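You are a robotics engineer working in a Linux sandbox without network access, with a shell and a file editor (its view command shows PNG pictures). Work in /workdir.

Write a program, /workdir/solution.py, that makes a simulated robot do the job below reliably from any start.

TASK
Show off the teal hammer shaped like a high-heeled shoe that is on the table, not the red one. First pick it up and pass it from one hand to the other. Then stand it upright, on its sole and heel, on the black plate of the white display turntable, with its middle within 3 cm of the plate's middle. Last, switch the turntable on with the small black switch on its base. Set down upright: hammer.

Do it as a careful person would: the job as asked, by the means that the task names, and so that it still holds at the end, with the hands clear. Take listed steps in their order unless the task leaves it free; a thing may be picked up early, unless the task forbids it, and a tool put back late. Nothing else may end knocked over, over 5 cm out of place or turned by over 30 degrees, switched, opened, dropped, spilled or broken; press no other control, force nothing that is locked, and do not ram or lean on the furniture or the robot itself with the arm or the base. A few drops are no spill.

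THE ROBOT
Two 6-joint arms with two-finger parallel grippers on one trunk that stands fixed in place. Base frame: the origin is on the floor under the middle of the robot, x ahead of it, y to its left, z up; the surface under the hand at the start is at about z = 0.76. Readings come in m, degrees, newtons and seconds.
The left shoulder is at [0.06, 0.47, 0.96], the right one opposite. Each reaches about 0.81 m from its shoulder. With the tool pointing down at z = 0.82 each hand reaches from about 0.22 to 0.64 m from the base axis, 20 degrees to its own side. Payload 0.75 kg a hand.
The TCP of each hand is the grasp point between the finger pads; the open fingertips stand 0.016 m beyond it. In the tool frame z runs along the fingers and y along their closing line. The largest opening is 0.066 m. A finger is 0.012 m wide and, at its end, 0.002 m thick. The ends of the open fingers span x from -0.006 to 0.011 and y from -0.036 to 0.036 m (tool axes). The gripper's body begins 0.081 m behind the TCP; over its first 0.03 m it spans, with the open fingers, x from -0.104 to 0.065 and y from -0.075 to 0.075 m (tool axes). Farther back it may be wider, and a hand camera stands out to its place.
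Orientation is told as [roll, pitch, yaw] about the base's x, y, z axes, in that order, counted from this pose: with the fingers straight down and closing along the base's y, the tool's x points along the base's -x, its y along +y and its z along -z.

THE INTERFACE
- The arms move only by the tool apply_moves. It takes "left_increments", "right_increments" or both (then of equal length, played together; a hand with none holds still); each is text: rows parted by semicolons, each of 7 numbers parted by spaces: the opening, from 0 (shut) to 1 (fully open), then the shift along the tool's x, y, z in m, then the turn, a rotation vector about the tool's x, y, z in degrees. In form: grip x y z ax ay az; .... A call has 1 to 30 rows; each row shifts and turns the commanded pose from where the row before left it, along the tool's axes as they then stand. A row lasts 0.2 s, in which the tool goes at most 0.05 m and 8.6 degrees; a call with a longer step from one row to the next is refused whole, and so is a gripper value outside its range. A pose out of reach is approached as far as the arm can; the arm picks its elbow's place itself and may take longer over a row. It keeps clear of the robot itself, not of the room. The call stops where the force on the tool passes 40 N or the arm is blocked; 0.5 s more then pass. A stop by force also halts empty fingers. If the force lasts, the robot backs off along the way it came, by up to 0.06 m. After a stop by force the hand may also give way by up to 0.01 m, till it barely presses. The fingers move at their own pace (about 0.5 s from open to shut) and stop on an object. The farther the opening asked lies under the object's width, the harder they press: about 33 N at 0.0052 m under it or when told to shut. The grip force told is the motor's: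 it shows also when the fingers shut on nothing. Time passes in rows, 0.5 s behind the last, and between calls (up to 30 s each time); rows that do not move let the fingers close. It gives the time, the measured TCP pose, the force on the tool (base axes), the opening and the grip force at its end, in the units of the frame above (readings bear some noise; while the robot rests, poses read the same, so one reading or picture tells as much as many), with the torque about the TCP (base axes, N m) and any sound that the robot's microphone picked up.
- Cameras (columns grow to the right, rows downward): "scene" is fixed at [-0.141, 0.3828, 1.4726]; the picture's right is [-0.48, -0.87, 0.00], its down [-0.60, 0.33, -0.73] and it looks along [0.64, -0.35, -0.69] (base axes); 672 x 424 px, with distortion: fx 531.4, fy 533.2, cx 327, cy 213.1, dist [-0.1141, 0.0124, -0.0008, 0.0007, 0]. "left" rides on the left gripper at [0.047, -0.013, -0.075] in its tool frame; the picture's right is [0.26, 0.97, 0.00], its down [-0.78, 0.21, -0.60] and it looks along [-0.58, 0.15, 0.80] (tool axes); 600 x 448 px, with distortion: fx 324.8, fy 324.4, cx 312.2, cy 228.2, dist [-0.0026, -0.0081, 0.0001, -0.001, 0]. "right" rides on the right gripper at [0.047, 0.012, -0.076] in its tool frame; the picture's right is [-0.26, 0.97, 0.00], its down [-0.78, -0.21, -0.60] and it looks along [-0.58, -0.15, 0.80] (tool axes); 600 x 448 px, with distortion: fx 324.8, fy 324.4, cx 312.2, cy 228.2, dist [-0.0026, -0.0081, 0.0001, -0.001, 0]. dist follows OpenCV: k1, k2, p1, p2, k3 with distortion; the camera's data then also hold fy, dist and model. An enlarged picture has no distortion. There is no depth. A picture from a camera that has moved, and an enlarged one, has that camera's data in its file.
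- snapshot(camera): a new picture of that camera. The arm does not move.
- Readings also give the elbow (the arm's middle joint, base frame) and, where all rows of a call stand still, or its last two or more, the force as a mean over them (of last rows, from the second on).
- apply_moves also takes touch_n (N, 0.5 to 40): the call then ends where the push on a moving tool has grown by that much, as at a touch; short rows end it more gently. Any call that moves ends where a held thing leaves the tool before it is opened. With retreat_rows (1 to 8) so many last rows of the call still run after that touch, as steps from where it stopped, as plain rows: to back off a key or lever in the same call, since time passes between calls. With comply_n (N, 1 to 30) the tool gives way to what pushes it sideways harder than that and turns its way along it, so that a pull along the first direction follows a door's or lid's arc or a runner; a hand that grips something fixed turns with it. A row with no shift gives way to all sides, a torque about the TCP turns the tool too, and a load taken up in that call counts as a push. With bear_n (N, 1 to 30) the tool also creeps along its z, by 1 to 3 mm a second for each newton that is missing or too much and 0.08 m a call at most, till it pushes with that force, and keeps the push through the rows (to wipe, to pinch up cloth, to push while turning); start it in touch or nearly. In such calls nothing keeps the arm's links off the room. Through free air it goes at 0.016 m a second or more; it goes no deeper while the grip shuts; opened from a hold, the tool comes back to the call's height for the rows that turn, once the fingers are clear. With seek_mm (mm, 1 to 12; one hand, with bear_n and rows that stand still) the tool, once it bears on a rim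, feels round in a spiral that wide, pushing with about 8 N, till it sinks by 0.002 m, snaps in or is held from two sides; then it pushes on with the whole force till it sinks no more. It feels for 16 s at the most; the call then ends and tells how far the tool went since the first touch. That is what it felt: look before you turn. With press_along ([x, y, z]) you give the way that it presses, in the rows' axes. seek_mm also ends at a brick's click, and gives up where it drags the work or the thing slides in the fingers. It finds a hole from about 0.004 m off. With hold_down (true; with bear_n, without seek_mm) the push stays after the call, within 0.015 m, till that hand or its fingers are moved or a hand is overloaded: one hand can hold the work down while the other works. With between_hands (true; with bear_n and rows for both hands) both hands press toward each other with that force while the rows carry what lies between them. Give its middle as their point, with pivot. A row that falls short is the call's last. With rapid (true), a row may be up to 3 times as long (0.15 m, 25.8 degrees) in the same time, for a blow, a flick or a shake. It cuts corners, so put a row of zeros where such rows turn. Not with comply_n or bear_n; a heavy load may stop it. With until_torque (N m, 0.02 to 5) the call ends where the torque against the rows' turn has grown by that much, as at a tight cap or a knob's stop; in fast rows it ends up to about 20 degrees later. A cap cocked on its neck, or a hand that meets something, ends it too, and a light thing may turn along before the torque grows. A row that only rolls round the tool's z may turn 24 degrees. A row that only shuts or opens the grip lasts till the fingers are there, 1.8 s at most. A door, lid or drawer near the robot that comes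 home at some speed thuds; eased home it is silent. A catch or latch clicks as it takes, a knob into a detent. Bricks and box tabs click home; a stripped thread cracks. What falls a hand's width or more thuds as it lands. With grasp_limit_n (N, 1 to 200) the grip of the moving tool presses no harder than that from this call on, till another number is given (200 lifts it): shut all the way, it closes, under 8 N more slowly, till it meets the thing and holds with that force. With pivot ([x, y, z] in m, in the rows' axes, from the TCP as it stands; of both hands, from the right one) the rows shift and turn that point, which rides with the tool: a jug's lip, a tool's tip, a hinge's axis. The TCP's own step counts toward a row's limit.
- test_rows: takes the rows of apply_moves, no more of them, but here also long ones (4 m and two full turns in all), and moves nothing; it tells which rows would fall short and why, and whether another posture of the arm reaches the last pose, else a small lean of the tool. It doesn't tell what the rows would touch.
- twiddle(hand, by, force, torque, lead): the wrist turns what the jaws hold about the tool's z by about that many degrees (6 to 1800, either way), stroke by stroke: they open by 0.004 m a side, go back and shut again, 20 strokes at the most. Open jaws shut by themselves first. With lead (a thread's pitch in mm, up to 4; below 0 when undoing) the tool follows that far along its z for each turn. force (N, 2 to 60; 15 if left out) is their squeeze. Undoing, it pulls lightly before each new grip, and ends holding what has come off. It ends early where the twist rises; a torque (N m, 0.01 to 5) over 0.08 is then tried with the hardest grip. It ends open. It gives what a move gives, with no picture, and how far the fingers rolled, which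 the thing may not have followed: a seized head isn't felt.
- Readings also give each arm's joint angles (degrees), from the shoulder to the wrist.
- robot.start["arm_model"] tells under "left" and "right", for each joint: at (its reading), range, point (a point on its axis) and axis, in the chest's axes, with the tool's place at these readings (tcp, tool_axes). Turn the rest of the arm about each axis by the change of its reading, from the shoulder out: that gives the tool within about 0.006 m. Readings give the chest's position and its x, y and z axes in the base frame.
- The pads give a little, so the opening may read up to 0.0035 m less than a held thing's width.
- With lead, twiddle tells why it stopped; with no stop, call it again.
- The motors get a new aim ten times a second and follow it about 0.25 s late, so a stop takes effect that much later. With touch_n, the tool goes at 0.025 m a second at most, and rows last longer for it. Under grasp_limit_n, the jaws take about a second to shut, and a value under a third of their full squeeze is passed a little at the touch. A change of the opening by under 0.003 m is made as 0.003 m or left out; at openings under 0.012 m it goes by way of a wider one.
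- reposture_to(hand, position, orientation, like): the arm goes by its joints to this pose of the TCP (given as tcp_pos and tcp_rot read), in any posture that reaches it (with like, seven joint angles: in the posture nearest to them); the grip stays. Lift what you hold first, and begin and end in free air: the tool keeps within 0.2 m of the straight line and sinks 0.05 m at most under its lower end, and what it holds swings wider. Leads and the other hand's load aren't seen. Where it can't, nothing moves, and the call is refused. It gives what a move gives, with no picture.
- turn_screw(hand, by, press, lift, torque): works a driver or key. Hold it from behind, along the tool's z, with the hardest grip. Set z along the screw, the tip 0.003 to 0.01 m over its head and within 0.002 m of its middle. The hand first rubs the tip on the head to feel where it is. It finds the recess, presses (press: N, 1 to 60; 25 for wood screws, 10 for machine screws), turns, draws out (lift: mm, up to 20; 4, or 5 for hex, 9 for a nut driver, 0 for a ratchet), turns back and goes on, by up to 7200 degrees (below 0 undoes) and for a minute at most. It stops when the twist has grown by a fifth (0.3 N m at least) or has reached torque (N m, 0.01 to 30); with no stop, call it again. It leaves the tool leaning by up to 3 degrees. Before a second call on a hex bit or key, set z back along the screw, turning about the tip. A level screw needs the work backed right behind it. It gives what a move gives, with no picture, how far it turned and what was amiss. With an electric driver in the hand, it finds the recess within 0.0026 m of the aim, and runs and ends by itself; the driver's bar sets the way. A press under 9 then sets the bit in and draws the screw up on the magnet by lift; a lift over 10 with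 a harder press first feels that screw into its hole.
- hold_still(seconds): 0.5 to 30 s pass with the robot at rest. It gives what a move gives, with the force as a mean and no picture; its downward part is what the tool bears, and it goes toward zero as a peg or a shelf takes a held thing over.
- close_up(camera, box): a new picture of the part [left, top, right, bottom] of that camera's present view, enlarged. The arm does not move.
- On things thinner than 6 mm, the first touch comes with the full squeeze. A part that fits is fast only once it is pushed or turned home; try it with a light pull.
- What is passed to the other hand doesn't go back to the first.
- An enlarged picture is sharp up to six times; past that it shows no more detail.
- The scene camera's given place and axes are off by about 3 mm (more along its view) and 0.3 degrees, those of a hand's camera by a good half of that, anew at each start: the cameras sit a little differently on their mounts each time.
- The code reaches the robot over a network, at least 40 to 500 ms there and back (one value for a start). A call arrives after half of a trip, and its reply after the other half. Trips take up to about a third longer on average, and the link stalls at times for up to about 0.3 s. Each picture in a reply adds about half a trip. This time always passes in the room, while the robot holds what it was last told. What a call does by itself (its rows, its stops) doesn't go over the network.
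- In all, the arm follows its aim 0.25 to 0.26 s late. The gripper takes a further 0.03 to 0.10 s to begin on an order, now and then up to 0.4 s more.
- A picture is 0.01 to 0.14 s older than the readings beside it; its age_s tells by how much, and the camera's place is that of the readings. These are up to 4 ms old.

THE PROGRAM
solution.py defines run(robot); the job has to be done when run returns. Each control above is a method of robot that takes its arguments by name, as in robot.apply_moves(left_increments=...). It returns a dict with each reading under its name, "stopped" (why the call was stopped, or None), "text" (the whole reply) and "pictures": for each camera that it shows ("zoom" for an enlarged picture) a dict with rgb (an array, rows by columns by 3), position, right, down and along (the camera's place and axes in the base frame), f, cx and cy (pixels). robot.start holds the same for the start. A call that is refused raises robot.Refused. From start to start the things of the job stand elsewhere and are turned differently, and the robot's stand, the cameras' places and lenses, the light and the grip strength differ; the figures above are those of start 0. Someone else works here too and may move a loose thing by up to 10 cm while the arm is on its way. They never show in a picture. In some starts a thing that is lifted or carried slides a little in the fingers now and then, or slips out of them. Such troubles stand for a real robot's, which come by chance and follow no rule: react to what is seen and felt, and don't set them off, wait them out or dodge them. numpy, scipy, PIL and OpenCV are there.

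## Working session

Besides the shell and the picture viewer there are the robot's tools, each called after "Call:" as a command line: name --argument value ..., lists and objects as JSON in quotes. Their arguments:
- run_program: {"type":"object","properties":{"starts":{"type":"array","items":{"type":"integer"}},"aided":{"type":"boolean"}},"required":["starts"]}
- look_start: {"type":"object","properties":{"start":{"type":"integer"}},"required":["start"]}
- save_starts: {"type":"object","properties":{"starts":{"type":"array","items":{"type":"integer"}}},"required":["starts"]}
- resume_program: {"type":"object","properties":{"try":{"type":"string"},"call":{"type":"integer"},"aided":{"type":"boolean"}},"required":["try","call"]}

Start 0 reads:
time: 0.0
left_tcp_pos: [0.2946, 0.3347, 1.0495]
left_tcp_rot: [0.1, 0.4, -0.1]
left_wrist_force: [-0.3, 0.4, 0.2]
left_wrist_torque: [-0.06, -0.06, 0.01]
left_opening: 0.066
left_grip_force: 0.0
left_joint angles: [29.9, -16.4, 0.0, 109.3, 0.1, 87.5, 29.8]
left_elbow: [0.0361, 0.484, 1.265]
right_tcp_pos: [0.3533, -0.0181, 0.9808]
right_tcp_rot: [-0.7, 0.4, 0.2]
right_wrist_force: [-0.1, -0.5, -0.4]
right_wrist_torque: [-0.03, 0.01, -0.03]
right_opening: 0.066
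right_grip_force: 0.1
right_joint angles: [57.0, 41.6, 0.0, 41.5, 0.0, 97.7, 56.8]
right_elbow: [0.1932, -0.266, 1.1452]
chest position: [-0.0, -0.0002, 0.96]
chest axes: [[1.0, 0.0, 0.0], [0.0, 1.0, 0.0], [0.0, 0.0, 1.0]]
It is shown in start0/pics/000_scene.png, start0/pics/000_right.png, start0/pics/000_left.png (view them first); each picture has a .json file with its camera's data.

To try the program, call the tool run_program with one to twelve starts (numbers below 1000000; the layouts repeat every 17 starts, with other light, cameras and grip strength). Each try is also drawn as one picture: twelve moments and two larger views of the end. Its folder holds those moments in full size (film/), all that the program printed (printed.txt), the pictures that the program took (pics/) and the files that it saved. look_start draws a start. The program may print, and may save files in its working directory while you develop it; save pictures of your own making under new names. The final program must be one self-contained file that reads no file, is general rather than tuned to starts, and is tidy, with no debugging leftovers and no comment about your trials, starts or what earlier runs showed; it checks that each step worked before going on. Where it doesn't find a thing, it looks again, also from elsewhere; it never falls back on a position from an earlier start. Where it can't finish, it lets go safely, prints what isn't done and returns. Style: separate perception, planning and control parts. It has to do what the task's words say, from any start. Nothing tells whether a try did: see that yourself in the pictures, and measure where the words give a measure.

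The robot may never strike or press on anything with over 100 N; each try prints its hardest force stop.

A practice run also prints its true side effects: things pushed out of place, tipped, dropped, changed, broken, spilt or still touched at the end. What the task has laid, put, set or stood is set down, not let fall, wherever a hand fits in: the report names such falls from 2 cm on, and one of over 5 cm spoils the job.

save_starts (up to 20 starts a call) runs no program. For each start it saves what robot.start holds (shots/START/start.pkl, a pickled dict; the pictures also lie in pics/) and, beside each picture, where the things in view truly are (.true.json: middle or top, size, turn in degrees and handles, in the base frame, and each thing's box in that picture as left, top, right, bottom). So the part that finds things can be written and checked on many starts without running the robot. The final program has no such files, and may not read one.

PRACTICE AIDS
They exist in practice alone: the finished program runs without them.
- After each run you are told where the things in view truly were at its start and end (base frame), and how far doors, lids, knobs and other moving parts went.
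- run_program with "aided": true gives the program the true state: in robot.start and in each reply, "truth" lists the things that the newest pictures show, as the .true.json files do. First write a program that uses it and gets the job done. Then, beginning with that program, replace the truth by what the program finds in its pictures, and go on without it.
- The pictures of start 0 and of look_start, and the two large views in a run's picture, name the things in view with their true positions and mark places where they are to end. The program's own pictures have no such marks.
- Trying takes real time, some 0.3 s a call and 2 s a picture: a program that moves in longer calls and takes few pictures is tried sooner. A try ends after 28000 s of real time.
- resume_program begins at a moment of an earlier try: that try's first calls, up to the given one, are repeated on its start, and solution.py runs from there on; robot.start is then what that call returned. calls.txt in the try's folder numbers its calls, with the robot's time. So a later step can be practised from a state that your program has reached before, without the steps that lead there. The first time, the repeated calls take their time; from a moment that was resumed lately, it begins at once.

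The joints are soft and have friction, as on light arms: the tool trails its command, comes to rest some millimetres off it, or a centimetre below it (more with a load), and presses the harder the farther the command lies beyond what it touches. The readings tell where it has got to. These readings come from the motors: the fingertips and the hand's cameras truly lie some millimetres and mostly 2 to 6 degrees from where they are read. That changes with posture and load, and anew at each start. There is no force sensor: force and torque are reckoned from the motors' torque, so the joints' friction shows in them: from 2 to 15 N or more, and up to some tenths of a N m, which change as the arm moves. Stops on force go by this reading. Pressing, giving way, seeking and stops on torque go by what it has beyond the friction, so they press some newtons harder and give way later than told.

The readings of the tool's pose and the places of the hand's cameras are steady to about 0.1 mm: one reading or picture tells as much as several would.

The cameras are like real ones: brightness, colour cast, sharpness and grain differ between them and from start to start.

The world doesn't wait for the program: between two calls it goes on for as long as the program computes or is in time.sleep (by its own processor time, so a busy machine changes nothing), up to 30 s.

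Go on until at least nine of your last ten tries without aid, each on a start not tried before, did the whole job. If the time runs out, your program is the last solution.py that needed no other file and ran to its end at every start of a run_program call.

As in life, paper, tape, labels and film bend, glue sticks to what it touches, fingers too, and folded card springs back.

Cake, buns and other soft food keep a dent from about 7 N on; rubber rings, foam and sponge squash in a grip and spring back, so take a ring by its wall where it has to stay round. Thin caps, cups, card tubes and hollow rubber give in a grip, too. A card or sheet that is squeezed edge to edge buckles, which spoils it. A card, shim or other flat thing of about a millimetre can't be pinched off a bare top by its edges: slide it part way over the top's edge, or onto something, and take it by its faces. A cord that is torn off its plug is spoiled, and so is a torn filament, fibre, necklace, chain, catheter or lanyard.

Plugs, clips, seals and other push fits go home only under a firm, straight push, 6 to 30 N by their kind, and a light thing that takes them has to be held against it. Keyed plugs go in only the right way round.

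```bash
cd /workdir; ls -laR . | head -50; cat start0/pics/*.json; nproc; python3 -V; pip list 2>/dev/null
```

```text
.:
total 16
drwxr-xr-x  4 agent agent 4096 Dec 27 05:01 .
drwxr-xr-x 22 root  root  4096 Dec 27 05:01 ..
drwxr-xr-x  2 agent agent 4096 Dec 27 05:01 pics
drwxr-xr-x  3 agent agent 4096 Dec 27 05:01 start0

./pics:
total 8
drwxr-xr-x 2 agent agent 4096 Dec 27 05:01 .
drwxr-xr-x 4 agent agent 4096 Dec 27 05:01 ..

./start0:
total 12
drwxr-xr-x 3 agent agent 4096 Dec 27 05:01 .
drwxr-xr-x 4 agent agent 4096 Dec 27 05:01 ..
drwxr-xr-x 2 agent agent 4096 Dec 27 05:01 pics

./start0/pics:
total 1096
drwxr-xr-x 2 agent agent   4096 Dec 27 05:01 .
drwxr-xr-x 3 agent agent   4096 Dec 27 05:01 ..
-rw-r--r-- 1 agent agent    274 Jan  1  1970 000_left.json
-rw-r--r-- 1 agent agent 389826 Jan  1  1970 000_left.png
-rw-r--r-- 1 agent agent    279 Jan  1  1970 000_right.json
-rw-r--r-- 1 agent agent 309632 Jan  1  1970 000_right.png
-rw-r--r-- 1 agent agent    277 Jan  1  1970 000_scene.json
-rw-r--r-- 1 agent agent 397228 Jan  1  1970 000_scene.png
{"position": [0.2466, 0.3219, 1.125], "right": [-0.2563, 0.9666, 0.0007], "down": [0.7799, 0.2063, 0.591], "along": [0.5711, 0.152, -0.8067], "f": 324.8, "cx": 312.2, "cy": 228.2, "fy": 324.4, "dist": [-0.0026, -0.0081, 0.0001, -0.001, 0], "model": "radial", "age_s": 0.036}{"position": [0.3068, -0.004, 1.0555], "right": [0.2518, 0.9677, -0.0169], "down": [0.7807, -0.1928, 0.5945], "along": [0.5719, -0.1629, -0.8039], "f": 324.8, "cx": 312.2, "cy": 228.2, "fy": 324.4, "dist": [-0.0026, -0.0081, 0.0001, -0.001, 0], "model": "radial", "age_s": 0.044}{"position": [-0.141, 0.3828, 1.4726], "right": [-0.4844, -0.8749, 0.0], "down": [-0.6015, 0.333, -0.7262], "along": [0.6353, -0.3517, -0.6875], "f": 531.4, "cx": 327.0, "cy": 213.1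, "fy": 533.2, "dist": [-0.1141, 0.0124, -0.0008, 0.0007, 0], "model": "radial", "age_s": 0.046}2
Python 3.13.15
```

View /workdir/start0/pics/000_scene.png

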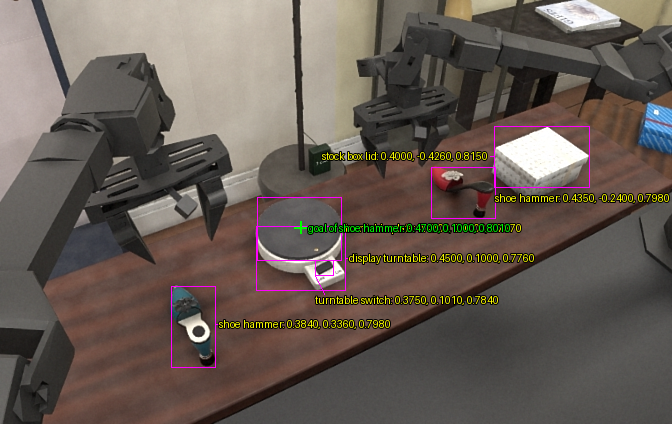

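View /workdir/start0/pics/000_right.png

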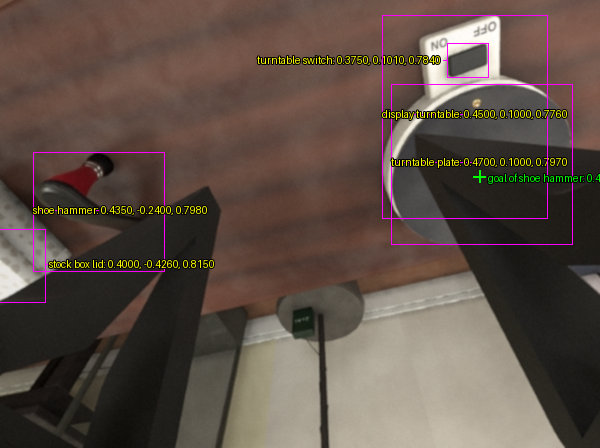

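View /workdir/start0/pics/000_left.png

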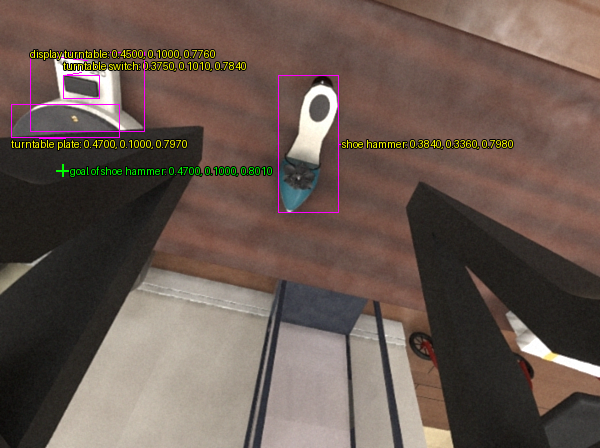

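Call:
save_starts --starts '[0,1,2,3,4,5,6,7,8,9,10,11,12,13,14,15,16]'

```text
shots/0: start.pkl, pics/000_scene.true.json, pics/000_right.true.json, pics/000_left.true.json
shots/1: start.pkl, pics/000_scene.true.json, pics/000_right.true.json, pics/000_left.true.json
shots/2: start.pkl, pics/000_scene.true.json, pics/000_right.true.json, pics/000_left.true.json
shots/3: start.pkl, pics/000_scene.true.json, pics/000_right.true.json, pics/000_left.true.json
shots/4: start.pkl, pics/000_scene.true.json, pics/000_right.true.json, pics/000_left.true.json
shots/5: start.pkl, pics/000_scene.true.json, pics/000_right.true.json, pics/000_left.true.json
shots/6: start.pkl, pics/000_scene.true.json, pics/000_right.true.json, pics/000_left.true.json
shots/7: start.pkl, pics/000_scene.true.json, pics/000_right.true.json, pics/000_left.true.json
shots/8: start.pkl, pics/000_scene.true.json, pics/000_right.true.json, pics/000_left.true.json
shots/9: start.pkl, pics/000_scene.true.json, pics/000_right.true.json, pics/000_left.true.json
shots/10: start.pkl, pics/000_scene.true.json, pics/000_right.true.json, pics/000_left.true.json
shots/11: start.pkl, pics/000_scene.true.json, pics/000_right.true.json, pics/000_left.true.json
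shots/12: start.pkl, pics/000_scene.true.json, pics/000_right.true.json, pics/000_left.true.json
shots/13: start.pkl, pics/000_scene.true.json, pics/000_right.true.json, pics/000_left.true.json
shots/14: start.pkl, pics/000_scene.true.json, pics/000_right.true.json, pics/000_left.true.json
shots/15: start.pkl, pics/000_scene.true.json, pics/000_right.true.json, pics/000_left.true.json
shots/16: start.pkl, pics/000_scene.true.json, pics/000_right.true.json, pics/000_left.true.json
```

```bash
cd /workdir; ls -R shots/0; cat shots/0/pics/000_scene.true.json; echo; python3 -c "
import pickle,pprint
s=pickle.load(open('shots/0/start.pkl','rb'))
for k,v in s.items():
    if k=='pictures':
        for c,p in v.items():
            print(c,{a:(b if a!='rgb' else b.shape) for a,b in p.items()})
    else: print(k, repr(v))
"
```

```text
shots/0:
pics
start.pkl

shots/0/pics:
000_left.json
000_left.png
000_left.true.json
000_right.json
000_right.png
000_right.true.json
000_scene.json
000_scene.png
000_scene.true.json
{"time_s": 0.0, "things": [{"name": "shoe hammer", "centre": [0.384, 0.336, 0.798], "size": [0.168, 0.047, 0.076], "yaw": 0.0, "tilt": 0, "foot_top_z": [0.76, 0.836], "box": [171, 286, 215, 367]}, {"name": "turntable top", "top": [0.47, 0.1, 0.801], "size": [0.12, 0.12], "yaw": 180.0}, {"name": "turntable switch", "centre": [0.375, 0.101, 0.784], "moves": "turns", "axis": [1.0, 0.0, 0.0], "pivot": [0.375, 0.1, 0.781], "now": -10.0, "shut_open": [-10.0, 10.0], "box": [315, 260, 333, 275]}, {"name": "turntable plate", "centre": [0.47, 0.1, 0.797], "moves": "turns", "axis": [0.0, 0.0, 1.0], "pivot": [0.47, 0.1, 0.794], "now": 0.0, "shut_open": [0.0, 360.0], "box": [257, 197, 341, 260]}, {"name": "display turntable", "centre": [0.45, 0.1, 0.776], "size": [0.196, 0.156,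 0.032], "yaw": 180.0, "tilt": 0, "foot_top_z": [0.76, 0.792], "box": [256, 226, 345, 290]}, {"name": "shoe hammer", "centre": [0.435, -0.24, 0.798], "size": [0.168, 0.047, 0.076], "yaw": 0.0, "tilt": 0, "foot_top_z": [0.76, 0.836], "box": [431, 167, 495, 218]}, {"name": "stock box lid", "centre": [0.4, -0.426, 0.815], "size": [0.158, 0.118, 0.02], "yaw": -89.0, "tilt": 0, "foot_top_z": [0.805, 0.825], "box": [494, 126, 589, 187]}]}
stopped None
text 'time: 0.0\nleft_tcp_pos: [0.2946, 0.3347, 1.0495]\nleft_tcp_rot: [0.1, 0.4, -0.1]\nleft_wrist_force: [-0.3, 0.4, 0.2]\nleft_wrist_torque: [-0.06, -0.06, 0.01]\nleft_opening: 0.066\nleft_grip_force: 0.0\nleft_joint angles: [29.9, -16.4, 0.0, 109.3, 0.1, 87.5, 29.8]\nleft_elbow: [0.0361, 0.484, 1.265]\nright_tcp_pos: [0.3533, -0.0181, 0.9808]\nright_tcp_rot: [-0.7, 0.4, 0.2]\nright_wrist_force: [-0.1, -0.5, -0.4]\nright_wrist_torque: [-0.03, 0.01, -0.03]\nright_opening: 0.066\nright_grip_force: 0.1\nright_joint angles: [57.0, 41.6, 0.0, 41.5, 0.0, 97.7, 56.8]\nright_elbow: [0.1932, -0.266, 1.1452]\nchest position: [-0.0, -0.0002, 0.96]\nchest axes: [[1.0, 0.0, 0.0], [0.0, 1.0, 0.0], [0.0, 0.0, 1.0]]'
time 0.0
left_tcp_pos [0.2946, 0.3347, 1.0495]
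left_tcp_rot [0.1, 0.4, -0.1]
left_wrist_force [-0.3, 0.4, 0.2]
left_wrist_torque [-0.06, -0.06, 0.01]
left_opening 0.066
left_grip_force 0.0
left_joint angles [29.9, -16.4, 0.0, 109.3, 0.1, 87.5, 29.8]
left_elbow [0.0361, 0.484, 1.265]
right_tcp_pos [0.3533, -0.0181, 0.9808]
right_tcp_rot [-0.7, 0.4, 0.2]
right_wrist_force [-0.1, -0.5, -0.4]
right_wrist_torque [-0.03, 0.01, -0.03]
right_opening 0.066
right_grip_force 0.1
right_joint angles [57.0, 41.6, 0.0, 41.5, 0.0, 97.7, 56.8]
right_elbow [0.1932, -0.266, 1.1452]
chest position [-0.0, -0.0002, 0.96]
chest axes [[1.0, 0.0, 0.0], [0.0, 1.0, 0.0], [0.0, 0.0, 1.0]]
scene {'position': array([-0.141 ,  0.3828,  1.4726]), 'right': array([-0.4844, -0.8749,  0.    ]), 'down': array([-0.6015,  0.333 , -0.7262]), 'along': array([ 0.6353, -0.3517, -0.6875]), 'f': 531.4, 'cx': 327.0, 'cy': 213.1, 'fy': 533.2, 'dist': array([-0.1141,  0.0124, -0.0008,  0.0007,  0.    ]), 'model': 'radial', 'age_s': 0.046, 'rgb': (424, 672, 3)}
right {'position': array([ 0.3068, -0.004 ,  1.0555]), 'right': array([ 0.2518,  0.9677, -0.0169]), 'down': array([ 0.7807, -0.1928,  0.5945]), 'along': array([ 0.5719, -0.1629, -0.8039]), 'f': 324.8, 'cx': 312.2, 'cy': 228.2, 'fy': 324.4, 'dist': array([-0.0026, -0.0081,  0.0001, -0.001 ,  0.    ]), 'model': 'radial', 'age_s': 0.044, 'rgb': (448, 600, 3)}
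left {'position': array([0.2466, 0.3219, 1.125 ]), 'right': array([-2.563e-01,  9.666e-01,  7.000e-04]), 'down': array([0.7799, 0.2063, 0.591 ]), 'along': array([ 0.5711,  0.152 , -0.8067]), 'f': 324.8, 'cx': 312.2, 'cy': 228.2, 'fy': 324.4, 'dist': array([-0.0026, -0.0081,  0.0001, -0.001 ,  0.    ]), 'model': 'radial', 'age_s': 0.036, 'rgb': (448, 600, 3)}
arm_model {'left': {'at': [29.9, -16.36, 0.0, 109.35, 0.11, 87.48, 29.79], 'range': [[-175.0, 175.0], [-104.0, 70.0], [0.0, 0.0], [2.0, 178.0], [-175.0, 175.0], [-105.0, 126.0], [-175.0, 175.0]], 'point': [[0.06, 0.47, -0.048], [0.06, 0.47, 0.0], [0.06, 0.47, 0.0], [0.0363, 0.4836, 0.3046], [0.2094, 0.3841, 0.2942], [0.296, 0.3343, 0.289], [0.2952, 0.3346, 0.1842]], 'axis': [[0.0, 0.0, -1.0], [0.4984, 0.8669, 0.0], [0.0, 0.0, 0.0], [0.4984, 0.8669, 0.0], [-0.8658, 0.4978, 0.0521], [0.4983, 0.867, -0.0018], [0.008, -0.0025, 1.0]], 'slides': [False, False, False, False, False, False, False], 'tcp': [0.2945, 0.3348, 0.0892], 'tool_axes': [[-1.0, 0.0009, 0.0072], [0.001, 1.0, 0.0025], [-0.0072, 0.0025, -1.0]]}, 'right': {'at': [57.03, 41.61, 0.0, 41.54, 0.0, 97.68, 56.82], 'range': [[-175.0, 175.0], [-104.0, 70.0], [0.0, 0.0], [2.0, 178.0], [-175.0, 175.0], [-105.0, 126.0], [-175.0, 175.0]], 'point': [[0.06, -0.47, -0.0481], [0.06, -0.47, 0.0], [0.06, -0.47, 0.0], [0.1926, -0.2655, 0.1848], [0.3007, -0.0989, 0.2086], [0.3547, -0.0156, 0.2206], [0.3539, -0.0169, 0.1158]], 'axis': [[0.0, 0.0, 1.0], [-0.839, 0.5441, 0.0], [0.0, 0.0, 0.0], [-0.839, 0.5441, 0.0], [0.5403, 0.833, 0.1193], [-0.839, 0.5441, 0.0], [-0.0078, -0.0121, -0.9999]], 'slides': [False, False, False, False, False, False, False], 'tcp': [0.3532, -0.018, 0.0208], 'tool_axes': [[-1.0, -0.003, 0.0071], [-0.0031, 0.9999, -0.0121], [-0.007, -0.0121, -0.9999]]}}
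```

```bash
cd /workdir; mkdir -p dev; python3 -c "
from PIL import Image, ImageDraw
import pickle
for part,rng in enumerate([range(0,9),range(9,17)]):
    W=Image.new('RGB',(672*3,424*3))
    for j,i in enumerate(rng):
        s=pickle.load(open(f'shots/{i}/start.pkl','rb'))
        im=Image.fromarray(s['pictures']['scene']['rgb']); ImageDraw.Draw(im).text((5,5),str(i),fill='yellow')
        W.paste(im,(672*(j%3),424*(j//3)))
    W.save(f'dev/scenes{part}.png')
"
python3 -c "
import json
for i in range(17):
    d=json.load(open(f'/workdir/shots/{i}/pics/000_scene.true.json'))
    print(i,d)
" | cut -c1-1800
```

```text
0 {'time_s': 0.0, 'things': [{'name': 'shoe hammer', 'centre': [0.384, 0.336, 0.798], 'size': [0.168, 0.047, 0.076], 'yaw': 0.0, 'tilt': 0, 'foot_top_z': [0.76, 0.836], 'box': [171, 286, 215, 367]}, {'name': 'turntable top', 'top': [0.47, 0.1, 0.801], 'size': [0.12, 0.12], 'yaw': 180.0}, {'name': 'turntable switch', 'centre': [0.375, 0.101, 0.784], 'moves': 'turns', 'axis': [1.0, 0.0, 0.0], 'pivot': [0.375, 0.1, 0.781], 'now': -10.0, 'shut_open': [-10.0, 10.0], 'box': [315, 260, 333, 275]}, {'name': 'turntable plate', 'centre': [0.47, 0.1, 0.797], 'moves': 'turns', 'axis': [0.0, 0.0, 1.0], 'pivot': [0.47, 0.1, 0.794], 'now': 0.0, 'shut_open': [0.0, 360.0], 'box': [257, 197, 341, 260]}, {'name': 'display turntable', 'centre': [0.45, 0.1, 0.776], 'size': [0.196, 0.156, 0.032], 'yaw': 180.0, 'tilt': 0, 'foot_top_z': [0.76, 0.792], 'box': [256, 226, 345, 290]}, {'name': 'shoe hammer', 'centre': [0.435, -0.24, 0.798], 'size': [0.168, 0.047, 0.076], 'yaw': 0.0, 'tilt': 0, 'foot_top_z': [0.76, 0.836], 'box': [431, 167, 495, 218]}, {'name': 'stock box lid', 'centre': [0.4, -0.426, 0.815], 'size': [0.158, 0.118, 0.02], 'yaw': -89.0, 'tilt': 0, 'foot_top_z': [0.805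, 0.825], 'box': [494, 126, 589, 187]}]}
1 {'time_s': 0.0, 'things': [{'name': 'shoe hammer', 'centre': [0.474, 0.321, 0.798], 'size': [0.168, 0.047, 0.076], 'yaw': 0.0, 'tilt': 0, 'foot_top_z': [0.76, 0.836], 'box': [427, 206, 495, 314]}, {'name': 'turntable top', 'top': [0.47, 0.05, 0.801], 'size': [0.12, 0.12], 'yaw': 180.0}, {'name': 'turntable switch', 'centre': [0.375, 0.051, 0.784], 'moves': 'turns', 'axis': [1.0, 0.0, 0.0], 'pivot': [0.375, 0.05, 0.781], 'now': -10.0, 'shut_open': [-10.0, 10.0], 'box': [260, 269, 282, 281]}, {'name': 'turntable plate', 'centre': [0.47, 0.05, 0.797], 'moves': 'turns', 'axis': [0.0, 0.0, 1.0], 'pivot': [0.47, 0.05, 0.794], 'now': 0.0, 'shut_open': [0.0, 360.0], 'box': [237, 273, 351, 365]}, {'name': 'display turntable', 'centre': [0.45, 0.05, 0.776], 'size': [0.196, 0.156, 0.032], 'yaw': 180.0, 'tilt': 0, 'foot_top_z': [0.76, 0.792], 'box': [237, 263, 352, 381]}, {'name': 'shoe hammer', 'centre': [0.435, -0.293, 0.798], 'size': [0.168, 0.047, 0.076], 'yaw': 0.0, 'tilt': 0, 'foot_top_z': [0.76, 0.836], 'box': [6, 311, 61, 437]}]}
2 {'time_s': 0.0, 'things': [{'name': 'shoe hammer', 'centre': [0.399, 0.331, 0.798], 'size': [0.168, 0.047, 0.076], 'yaw': 0.0, 'tilt': 0, 'foot_top_z': [0.76, 0.836], 'box': [397, 220, 430, 337]}, {'name': 'turntable top', 'top': [0.47, 0.15, 0.801], 'size': [0.12, 0.12], 'yaw': 180.0}, {'name': 'turntable switch', 'centre': [0.375, 0.151, 0.784], 'moves': 'turns', 'axis': [1.0, 0.0, 0.0], 'pivot': [0.375, 0.15, 0.781], 'now': -10.0, 'shut_open': [-10.0, 10.0], 'box': [290, 269, 309, 280]}, {'name': 'shoe hammer', 'centre': [0.487, -0.11, 0.798], 'size': [0.168, 0.047, 0.076], 'yaw': 0.0, 'tilt': 0, 'foot_top_z': [0.76, 0.836], 'box': [111, 283, 149, 411]}, {'name': 'turntable plate', 'centre': [0.47, 0.15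, 0.797], 'moves': 'turns', 'axis': [0.0, 0.0, 1.0], 'pivot': [0.47, 0.15, 0.794], 'now': 0.0, 'shut_open': [0.0, 360.0], 'box': [250, 281, 353, 378]}, {'name': 'display turntable', 'centre': [0.45, 0.15, 0.776], 'size': [0.196, 0.156, 0.032], 'yaw': 180.0, 'tilt': 0, 'foot_top_z': [0.76, 0.792], 'box': [249, 264, 354, 386]}, {'name': 'stock box lid', 'centre': [0.4, -0.376, 0.815], 'size': [0.158, 0.118, 0.02], 'yaw': -89.0, 'tilt': 0, 'foot_top_z': [0.805, 0.825], 'box': [-25, 256, 29, 332]}, {'name': 'stock box', 'centre': [0.4, -0.376, 0.79], 'size': [0.15, 0.11, 0.061], 'yaw': -89.0, 'tilt': 0, 'foot_top_z': [0.76, 0.821], 'box': [-25, 266, 39, 342]}]}
3 {'time_s': 0.0, 'things': [{'name': 'shoe hammer', 'centre': [0.48, 0.321, 0.798], 'size': [0.168, 0.047, 0.076], 'yaw': 0.0, 'tilt': 0, 'foot_top_z': [0.76, 0.836], 'box': [339, 276, 385, 394]}, {'name': 'turntable top', 'top': [0.47, 0.1, 0.801], 'size': [0.12, 0.12], 'yaw': 180.0}, {'name': 'turntable switch', 'centre': [0.375, 0.101, 0.784], 'moves': 'turns', 'axis': [1.0, 0.0, 0.0], 'pivot': [0.375, 0.1, 0.781], 'now': -10.0, 'shut_open': [-10.0, 10.0], 'box': [248, 249, 267, 263]}, {'name': 'turntable plate', 'centre': [0.47, 0.1, 0.797], 'moves': 'turns', 'axis': [0.0, 0.0, 1.0], 'pivot': [0.47, 0.1, 0.794], 'now': 0.0, 'shut_open': [0.0, 360.0], 'box': [186, 256, 280, 334]}, {'name': 'display turntable', 'centre': [0.45, 0.1, 0.776], 'size': [0.196, 0.156, 0.032], 'yaw': 180.0, 'tilt': 0, 'foot_top_z': [0.76, 0.792], 'box': [186, 245, 282, 346]}, {'name': 'shoe hammer', 'centre': [0.435, -0.197, 0.798], 'size': [0.168, 0.047, 0.076], 'yaw': 0.0, 'tilt': 0, 'foot_top_z': [0.76, 0.836], 'box': [73, 191, 130, 283]}]}
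4 {'time_s': 0.0, 'things': [{'name': 'shoe hammer', 'centre': [0.509, 0.363, 0.798], 'size': [0.168, 0.047, 0.076], 'yaw': 0.0, 'tilt': 0, 'foot_top_z': [0.76, 0.836], 'box': [378, 293, 428, 392]}, {'name': 'turntable top', 'top': [0.47, 0.05, 0.801], 'size': [0.12, 0.12], 'yaw': 180.0}, {'name': 'turntable switch', 'centre': [0.375, 0.051, 0.784], 'moves': 'turns', 'axis': [1.0, 0.0, 0.0], 'pivot': [0.375, 0.05, 0.781], 'now': -10.0, 'shut_open': [-10.0, 10.0], 'box': [281, 221, 295, 233]}, {'name': 'turntable plate', 'centre': [0.47, 0.05, 0.797], 'moves': 'turns', 'axis': [0.0, 0.0, 1.0], 'pivot': [0.47, 0.05, 0.794], 'now': 0.0, 'shut_open': [0.0, 360.0], 'box': [224, 225, 301, 292]}, {'name': 'display turntable', 'centre': [0.45, 0.05, 0.776], 'size': [0.196, 0.156, 0.032], 'yaw': 180.0, 'tilt': 0, 'foot_top_z': [0.76, 0.792], 'box': [224, 216, 305, 300]}, {'name': 'shoe hammer', 'centre': [0.488, -0.21, 0.798], 'size': [0.168, 0.047, 0.076], 'yaw': 0.0, 'tilt': 0, 'foot_top_z': [0.76, 0.836], 'box': [135, 177, 188, 254]}]}
5 {'time_s': 0.0, 'things': [{'name': 'shoe hammer', 'centre': [0.391, 0.238, 0.798], 'size': [0.168, 0.047, 0.076], 'yaw': 0.0, 'tilt': 0, 'foot_top_z': [0.76, 0.836], 'box': [235, 284, 289, 357]}, {'name': 'turntable top', 'top': [0.47, 0.1, 0.801], 'size': [0.12, 0.12], 'yaw': 180.0}, {'name': 'turntable switch', 'centre': [0.375, 0.101, 0.784], 'moves': 'turns', 'axis': [1.0, 0.0, 0.0], 'pivot': [0.375, 0.1, 0.781], 'now': -10.0, 'shut_open': [-10.0, 10.0], 'box': [325, 276, 344, 292]}, {'name': 'turntable plate', 'centre': [0.47, 0.1, 0.797], 'moves': 'turns', 'axis': [0.0, 0.0, 1.0], 'pivot': [0.47, 0.1, 0.794], 'now': 0.0, 'shut_open': [0.0, 360.0], 'box': [264, 216, 348, 278]}, {'name': 'display turntable', 'centre': [0.45, 0.1, 0.776],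 'size': [0.196, 0.156, 0.032], 'yaw': 180.0, 'tilt': 0, 'foot_top_z': [0.76, 0.792], 'box': [264, 244, 355, 307]}, {'name': 'shoe hammer', 'centre': [0.489, -0.16, 0.798], 'size': [0.168, 0.047, 0.076], 'yaw': 0.0, 'tilt': 0, 'foot_top_z': [0.76, 0.836], 'box': [382, 178, 443, 227]}]}
6 {'time_s': 0.0, 'things': [{'name': 'shoe hammer', 'centre': [0.394, 0.372, 0.798], 'size': [0.168, 0.047, 0.076], 'yaw': 0.0, 'tilt': 0, 'foot_top_z': [0.76, 0.836], 'box': [431, 181, 490, 271]}, {'name': 'turntable top', 'top': [0.47, 0.05, 0.801], 'size': [0.12, 0.12], 'yaw': 180.0}, {'name': 'turntable switch', 'centre': [0.375, 0.051, 0.784], 'moves': 'turns', 'axis': [1.0, 0.0, 0.0], 'pivot': [0.375, 0.05, 0.781], 'now': -10.0, 'shut_open': [-10.0, 10.0], 'box': [277, 274, 298, 286]}, {'name': 'turntable plate', 'centre': [0.47, 0.05, 0.797], 'moves': 'turns', 'axis': [0.0, 0.0, 1.0], 'pivot': [0.47, 0.05, 0.794], 'now': 0.0, 'shut_open': [0.0, 360.0], 'box': [258, 277, 364, 365]}, {'name': 'display turntable', 'centre': [0.45, 0.05, 0.776], 'size': [0.196, 0.156, 0.032], 'yaw': 180.0, 'tilt': 0, 'foot_top_z': [0.76, 0.792], 'box': [257, 268, 365, 378]}, {'name': 'shoe hammer', 'centre': [0.326, -0.21, 0.798], 'size': [0.168, 0.047, 0.076], 'yaw': 0.0, 'tilt': 0, 'foot_top_z': [0.76, 0.836], 'box': [92, 249, 139, 361]}, {'name': 'stock box lid', 'centre': [0.52, 0.745, 0.815], 'size': [0.158, 0.118, 0.02], 'yaw': -98.0, 'tilt': 0, 'foot_top_z': [0.805, 0.825], 'box': [608, 175, 680, 235]}]}
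7 {'time_s': 0.0, 'things': [{'name': 'shoe hammer', 'centre': [0.503, 0.266, 0.798], 'size': [0.168, 0.047, 0.076], 'yaw': 0.0, 'tilt': 0, 'foot_top_z': [0.76, 0.836], 'box': [385, 273, 428, 401]}, {'name': 'turntable top', 'top': [0.52, 0.05, 0.801], 'size': [0.12, 0.12], 'yaw': 180.0}, {'name': 'turntable switch', 'centre': [0.425, 0.051, 0.784], 'moves': 'turns', 'axis': [1.0, 0.0, 0.0], 'pivot': [0.425, 0.05, 0.781], 'now': -10.0, 'shut_open': [-10.0, 10.0], 'box': [271, 267, 290, 279]}, {'name': 'turntable plate', 'centre': [0.52, 0.05, 0.797], 'moves': 'turns', 'axis': [0.0, 0.0, 1.0], 'pivot': [0.52, 0.05, 0.794], 'now': 0.0, 'shut_open': [0.0, 360.0], 'box': [206, 274, 311, 360]}, {'name': 'display turntable', 'centre': [0.5, 0.05, 0.776], 'size': [0.196, 0.156, 0.032], 'yaw': 180.0, 'tilt': 0, 'foot_top_z': [0.76, 0.792], 'box': [206, 263, 313, 373]}, {'name': 'shoe hammer', 'centre': [0.485, -0.277, 0.798], 'size': [0.168, 0.047, 0.076], 'yaw': 0.0, 'tilt': 0, 'foot_top_z': [0.76, 0.836], 'box': [57, 206, 120, 307]}]}
8 {'time_s': 0.0, 'things': [{'name': 'shoe hammer', 'centre': [0.369, 0.334, 0.798], 'size': [0.168, 0.047, 0.076], 'yaw': 0.0, 'tilt': 0, 'foot_top_z': [0.76, 0.836], 'box': [247, 331, 370, 405]}, {'name': 'turntable top', 'top': [0.47, 0.05, 0.801], 'size': [0.12, 0.12], 'yaw': 180.0}, {'name': 'turntable switch', 'centre': [0.375, 0.051, 0.784], 'moves': 'turns', 'axis': [1.0, 0.0, 0.0], 'pivot': [0.375, 0.05, 0.781], 'now': -10.0, 'shut_open': [-10.0, 10.0], 'box': [256, 236, 268, 252]}, {'name': 'turntable plate', 'centre': [0.47, 0.05, 0.797], 'moves': 'turns', 'axis': [0.0, 0.0, 1.0], 'pivot': [0.47, 0.05, 0.794], 'now': 0.0, 'shut_open': [0.0, 360.0], 'box': [161, 219, 251, 282]}, {'name': 'display turntable', 'centre': [0.45, 0.05, 0.776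], 'size': [0.196, 0.156, 0.032], 'yaw': 180.0, 'tilt': 0, 'foot_top_z': [0.76, 0.792], 'box': [161, 234, 278, 296]}, {'name': 'shoe hammer', 'centre': [0.372, -0.21, 0.798], 'size': [0.168, 0.047, 0.076], 'yaw': 0.0, 'tilt': 0, 'foot_top_z': [0.76, 0.836], 'box': [200, 142, 276, 185]}]}
9 {'time_s': 0.0, 'things': [{'name': 'shoe hammer', 'centre': [0.394, 0.186, 0.798], 'size': [0.168, 0.047, 0.076], 'yaw': 0.0, 'tilt': 0, 'foot_top_z': [0.76, 0.836], 'box': [328, 229, 362, 346]}, {'name': 'turntable top', 'top': [0.47, 0.05, 0.801], 'size': [0.12, 0.12], 'yaw': 180.0}, {'name': 'turntable switch', 'centre': [0.375, 0.051, 0.784], 'moves': 'turns', 'axis': [1.0, 0.0, 0.0], 'pivot': [0.375, 0.05, 0.781], 'now': -10.0, 'shut_open': [-10.0, 10.0], 'box': [241, 280, 261, 287]}, {'name': 'turntable plate', 'centre': [0.47, 0.05, 0.797], 'moves': 'turns', 'axis': [0.0, 0.0, 1.0], 'pivot': [0.47, 0.05, 0.794], 'now': 0.0, 'shut_open': [0.0, 360.0], 'box': [187, 286, 303, 375]}, {'name': 'display turntable', 'centre': [0.45, 0.05, 0.776], 'size': [0.196, 0.156, 0.032], 'yaw': 180.0, 'tilt': 0, 'foot_top_z': [0.76, 0.792], 'box': [186, 277, 305, 393]}, {'name': 'shoe hammer', 'centre': [0.397, -0.21, 0.798], 'size': [0.168, 0.047, 0.076], 'yaw': 0.0, 'tilt': 0, 'foot_top_z': [0.76, 0.836], 'box': [50, 236, 100, 356]}]}
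10 {'time_s': 0.0, 'things': [{'name': 'shoe hammer', 'centre': [0.424, 0.227, 0.798], 'size': [0.168, 0.047, 0.076], 'yaw': 0.0, 'tilt': 0, 'foot_top_z': [0.76, 0.836], 'box': [354, 243, 384, 360]}, {'name': 'turntable top', 'top': [0.47, 0.05, 0.801], 'size': [0.12, 0.12], 'yaw': 180.0}, {'name': 'turntable switch', 'centre': [0.375, 0.051, 0.784], 'moves': 'turns', 'axis': [1.0, 0.0, 0.0], 'pivot': [0.375, 0.05, 0.781], 'now': -10.0, 'shut_open': [-10.0, 10.0], 'box': [251, 273, 270, 284]}, {'name': 'turntable plate', 'centre': [0.47, 0.05, 0.797], 'moves': 'turns', 'axis': [0.0, 0.0, 1.0], 'pivot': [0.47, 0.05, 0.794], 'now': 0.0, 'shut_open': [0.0, 360.0], 'box': [207, 284, 306, 379]}, {'name': 'display turntable', 'centre': [0.45, 0.05, 0.776], 'size': [0.196, 0.156, 0.032], 'yaw': 180.0, 'tilt': 0, 'foot_top_z': [0.76, 0.792], 'box': [206, 268, 308, 386]}, {'name': 'shoe hammer', 'centre': [0.435, -0.281, 0.798], 'size': [0.168, 0.047, 0.076], 'yaw': 0.0, 'tilt': 0, 'foot_top_z': [0.76, 0.836], 'box': [43, 251, 85, 366]}, {'name': 'stock box lid', 'centre': [0.52, 0.745, 0.815], 'size': [0.158, 0.118, 0.02], 'yaw': -98.0, 'tilt': 0, 'foot_top_z': [0.805, 0.825], 'box': [641, 301, 680, 379]}]}
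11 {'time_s': 0.0, 'things': [{'name': 'shoe hammer', 'centre': [0.462, 0.32, 0.798], 'size': [0.168, 0.047, 0.076], 'yaw': 0.0, 'tilt': 0, 'foot_top_z': [0.76, 0.836], 'box': [151, 284, 201, 360]}, {'name': 'turntable top', 'top': [0.47, 0.05, 0.801], 'size': [0.12, 0.12], 'yaw': 180.0}, {'name': 'turntable switch', 'centre': [0.375, 0.051, 0.784], 'moves': 'turns', 'axis': [1.0, 0.0, 0.0], 'pivot': [0.375, 0.05, 0.781], 'now': -10.0, 'shut_open': [-10.0, 10.0], 'box': [329, 265, 348, 281]}, {'name': 'shoe hammer', 'centre': [0.435, -0.128, 0.798], 'size': [0.168, 0.047, 0.076], 'yaw': 0.0, 'tilt': 0, 'foot_top_z': [0.76, 0.836], 'box': [367, 192, 431, 244]}, {'name': 'turntable plate', 'centre': [0.47, 0.05, 0.797], 'moves': 'turns', 'axis': [0.0, 0.0, 1.0], 'pivot': [0.47, 0.05, 0.794], 'now': 0.0, 'shut_open': [0.0, 360.0], 'box': [265, 203, 350, 269]}, {'name': 'display turntable', 'centre': [0.45, 0.05, 0.776], 'size': [0.196, 0.156, 0.032], 'yaw': 180.0, 'tilt': 0, 'foot_top_z': [0.76, 0.792], 'box': [265, 232, 358, 296]}]}
12 {'time_s': 0.0, 'things': [{'name': 'shoe hammer', 'centre': [0.526, 0.269, 0.798], 'size': [0.168, 0.047, 0.076], 'yaw': 0.0, 'tilt': 0, 'foot_top_z': [0.76, 0.836], 'box': [296, 295, 367, 407]}, {'name': 'turntable top', 'top': [0.47, 0.05, 0.801], 'size': [0.12, 0.12], 'yaw': 180.0}, {'name': 'turntable switch', 'centre': [0.375, 0.051, 0.784], 'moves': 'turns', 'axis': [1.0, 0.0, 0.0], 'pivot': [0.375, 0.05, 0.781], 'now': -10.0, 'shut_open': [-10.0, 10.0], 'box': [268, 236, 285, 249]}, {'name': 'shoe hammer', 'centre': [0.435, -0.112, 0.798], 'size': [0.168, 0.047, 0.076], 'yaw': 0.0, 'tilt': 0, 'foot_top_z': [0.76, 0.836], 'box': [158, 183, 222, 262]}, {'name': 'turntable plate', 'centre': [0.47, 0.05, 0.797], 'moves': 'turns', 'axis':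 [0.0, 0.0, 1.0], 'pivot': [0.47, 0.05, 0.794], 'now': 0.0, 'shut_open': [0.0, 360.0], 'box': [196, 236, 286, 303]}, {'name': 'display turntable', 'centre': [0.45, 0.05, 0.776], 'size': [0.196, 0.156, 0.032], 'yaw': 180.0, 'tilt': 0, 'foot_top_z': [0.76, 0.792], 'box': [196, 233, 296, 317]}, {'name': 'stock box lid', 'centre': [0.52, 0.745, 0.815], 'size': [0.158, 0.118, 0.02], 'yaw': -98.0, 'tilt': 0, 'foot_top_z': [0.805, 0.825]}]}
13 {'time_s': 0.0, 'things': [{'name': 'shoe hammer', 'centre': [0.481, 0.278, 0.798], 'size': [0.168, 0.047, 0.076], 'yaw': 0.0, 'tilt': 0, 'foot_top_z': [0.76, 0.836], 'box': [417, 209, 485, 315]}, {'name': 'turntable top', 'top': [0.47, 0.05, 0.801], 'size': [0.12, 0.12], 'yaw': 180.0}, {'name': 'turntable switch', 'centre': [0.375, 0.051, 0.784], 'moves': 'turns', 'axis': [1.0, 0.0, 0.0], 'pivot': [0.375, 0.05, 0.781], 'now': -10.0, 'shut_open': [-10.0, 10.0], 'box': [282, 267, 302, 280]}, {'name': 'turntable plate', 'centre': [0.47, 0.05, 0.797], 'moves': 'turns', 'axis': [0.0, 0.0, 1.0], 'pivot': [0.47, 0.05, 0.794], 'now': 0.0, 'shut_open': [0.0, 360.0], 'box': [266, 271, 373, 364]}, {'name': 'display turntable', 'centre': [0.45, 0.05, 0.776], 'size': [0.196, 0.156, 0.032], 'yaw': 180.0, 'tilt': 0, 'foot_top_z': [0.76, 0.792], 'box': [266, 260, 374, 376]}, {'name': 'shoe hammer', 'centre': [0.435, -0.239, 0.798], 'size': [0.168, 0.047, 0.076], 'yaw': 0.0, 'tilt': 0, 'foot_top_z': [0.76, 0.836], 'box': [84, 315, 147, 441]}]}
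14 {'time_s': 0.0, 'things': [{'name': 'shoe hammer', 'centre': [0.482, 0.227, 0.798], 'size': [0.168, 0.047, 0.076], 'yaw': 0.0, 'tilt': 0, 'foot_top_z': [0.76, 0.836], 'box': [304, 278, 360, 354]}, {'name': 'turntable top', 'top': [0.47, 0.1, 0.801], 'size': [0.12, 0.12], 'yaw': 180.0}, {'name': 'turntable switch', 'centre': [0.375, 0.101, 0.784], 'moves': 'turns', 'axis': [1.0, 0.0, 0.0], 'pivot': [0.375, 0.1, 0.781], 'now': -10.0, 'shut_open': [-10.0, 10.0], 'box': [310, 246, 323, 260]}, {'name': 'shoe hammer', 'centre': [0.435, -0.198, 0.798], 'size': [0.168, 0.047, 0.076], 'yaw': 0.0, 'tilt': 0, 'foot_top_z': [0.76, 0.836], 'box': [180, 168, 232, 231]}, {'name': 'turntable plate', 'centre': [0.47, 0.1, 0.797], 'moves': 'turns', 'axis': [0.0, 0.0, 1.0], 'pivot': [0.47, 0.1, 0.794], 'now': 0.0, 'shut_open': [0.0, 360.0], 'box': [252, 248, 323, 311]}, {'name': 'display turntable', 'centre': [0.45, 0.1, 0.776], 'size': [0.196, 0.156, 0.032], 'yaw': 180.0, 'tilt': 0, 'foot_top_z': [0.76, 0.792], 'box': [251, 242, 332, 319]}, {'name': 'stock box lid', 'centre': [0.4, -0.426, 0.815], 'size': [0.158, 0.118, 0.02], 'yaw': -89.0, 'tilt': 0, 'foot_top_z': [0.805, 0.825], 'box': [116, 117, 191, 174]}]}
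15 {'time_s': 0.0, 'things': [{'name': 'shoe hammer', 'centre': [0.437, 0.18, 0.798], 'size': [0.168, 0.047, 0.076], 'yaw': 0.0, 'tilt': 0, 'foot_top_z': [0.76, 0.836], 'box': [190, 281, 256, 349]}, {'name': 'turntable top', 'top': [0.47, 0.05, 0.801], 'size': [0.12, 0.12], 'yaw': 180.0}, {'name': 'turntable switch', 'centre': [0.375, 0.051, 0.784], 'moves': 'turns', 'axis': [1.0, 0.0, 0.0], 'pivot': [0.375, 0.05, 0.781], 'now': -10.0, 'shut_open': [-10.0, 10.0], 'box': [295, 274, 314, 293]}, {'name': 'shoe hammer', 'centre': [0.435, -0.166, 0.798], 'size': [0.168, 0.047, 0.076], 'yaw': 0.0, 'tilt': 0, 'foot_top_z': [0.76, 0.836], 'box': [332, 180, 404, 229]}, {'name': 'turntable plate', 'centre': [0.47, 0.05, 0.797], 'moves': 'turns', 'axis': [0.0, 0.0, 1.0], 'pivot': [0.47, 0.05, 0.794], 'now': 0.0, 'shut_open': [0.0, 360.0], 'box': [222, 212, 310, 285]}, {'name': 'display turntable', 'centre': [0.45, 0.05, 0.776], 'size': [0.196, 0.156, 0.032], 'yaw': 180.0, 'tilt': 0, 'foot_top_z': [0.76, 0.792], 'box': [222, 238, 325, 308]}]}
16 {'time_s': 0.0, 'things': [{'name': 'shoe hammer', 'centre': [0.347, 0.387, 0.798], 'size': [0.168, 0.047, 0.076], 'yaw': 0.0, 'tilt': 0, 'foot_top_z': [0.76, 0.836], 'box': [397, 298, 467, 399]}, {'name': 'turntable top', 'top': [0.47, 0.05, 0.801], 'size': [0.12, 0.12], 'yaw': 180.0}, {'name': 'turntable switch', 'centre': [0.375, 0.051, 0.784], 'moves': 'turns', 'axis': [1.0, 0.0, 0.0], 'pivot': [0.375, 0.05, 0.781], 'now': -10.0, 'shut_open': [-10.0, 10.0], 'box': [254, 250, 271, 266]}, {'name': 'turntable plate', 'centre': [0.47, 0.05, 0.797], 'moves': 'turns', 'axis': [0.0, 0.0, 1.0], 'pivot': [0.47, 0.05, 0.794], 'now': 0.0, 'shut_open': [0.0, 360.0], 'box': [178, 251, 268, 328]}, {'name': 'display turntable', 'centre': [0.45, 0.05, 0.776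], 'size': [0.196, 0.156, 0.032], 'yaw': 180.0, 'tilt': 0, 'foot_top_z': [0.76, 0.792], 'box': [178, 245, 283, 338]}, {'name': 'shoe hammer', 'centre': [0.435, -0.177, 0.798], 'size': [0.168, 0.047, 0.076], 'yaw': 0.0, 'tilt': 0, 'foot_top_z': [0.76, 0.836], 'box': [125, 175, 192, 252]}]}
```

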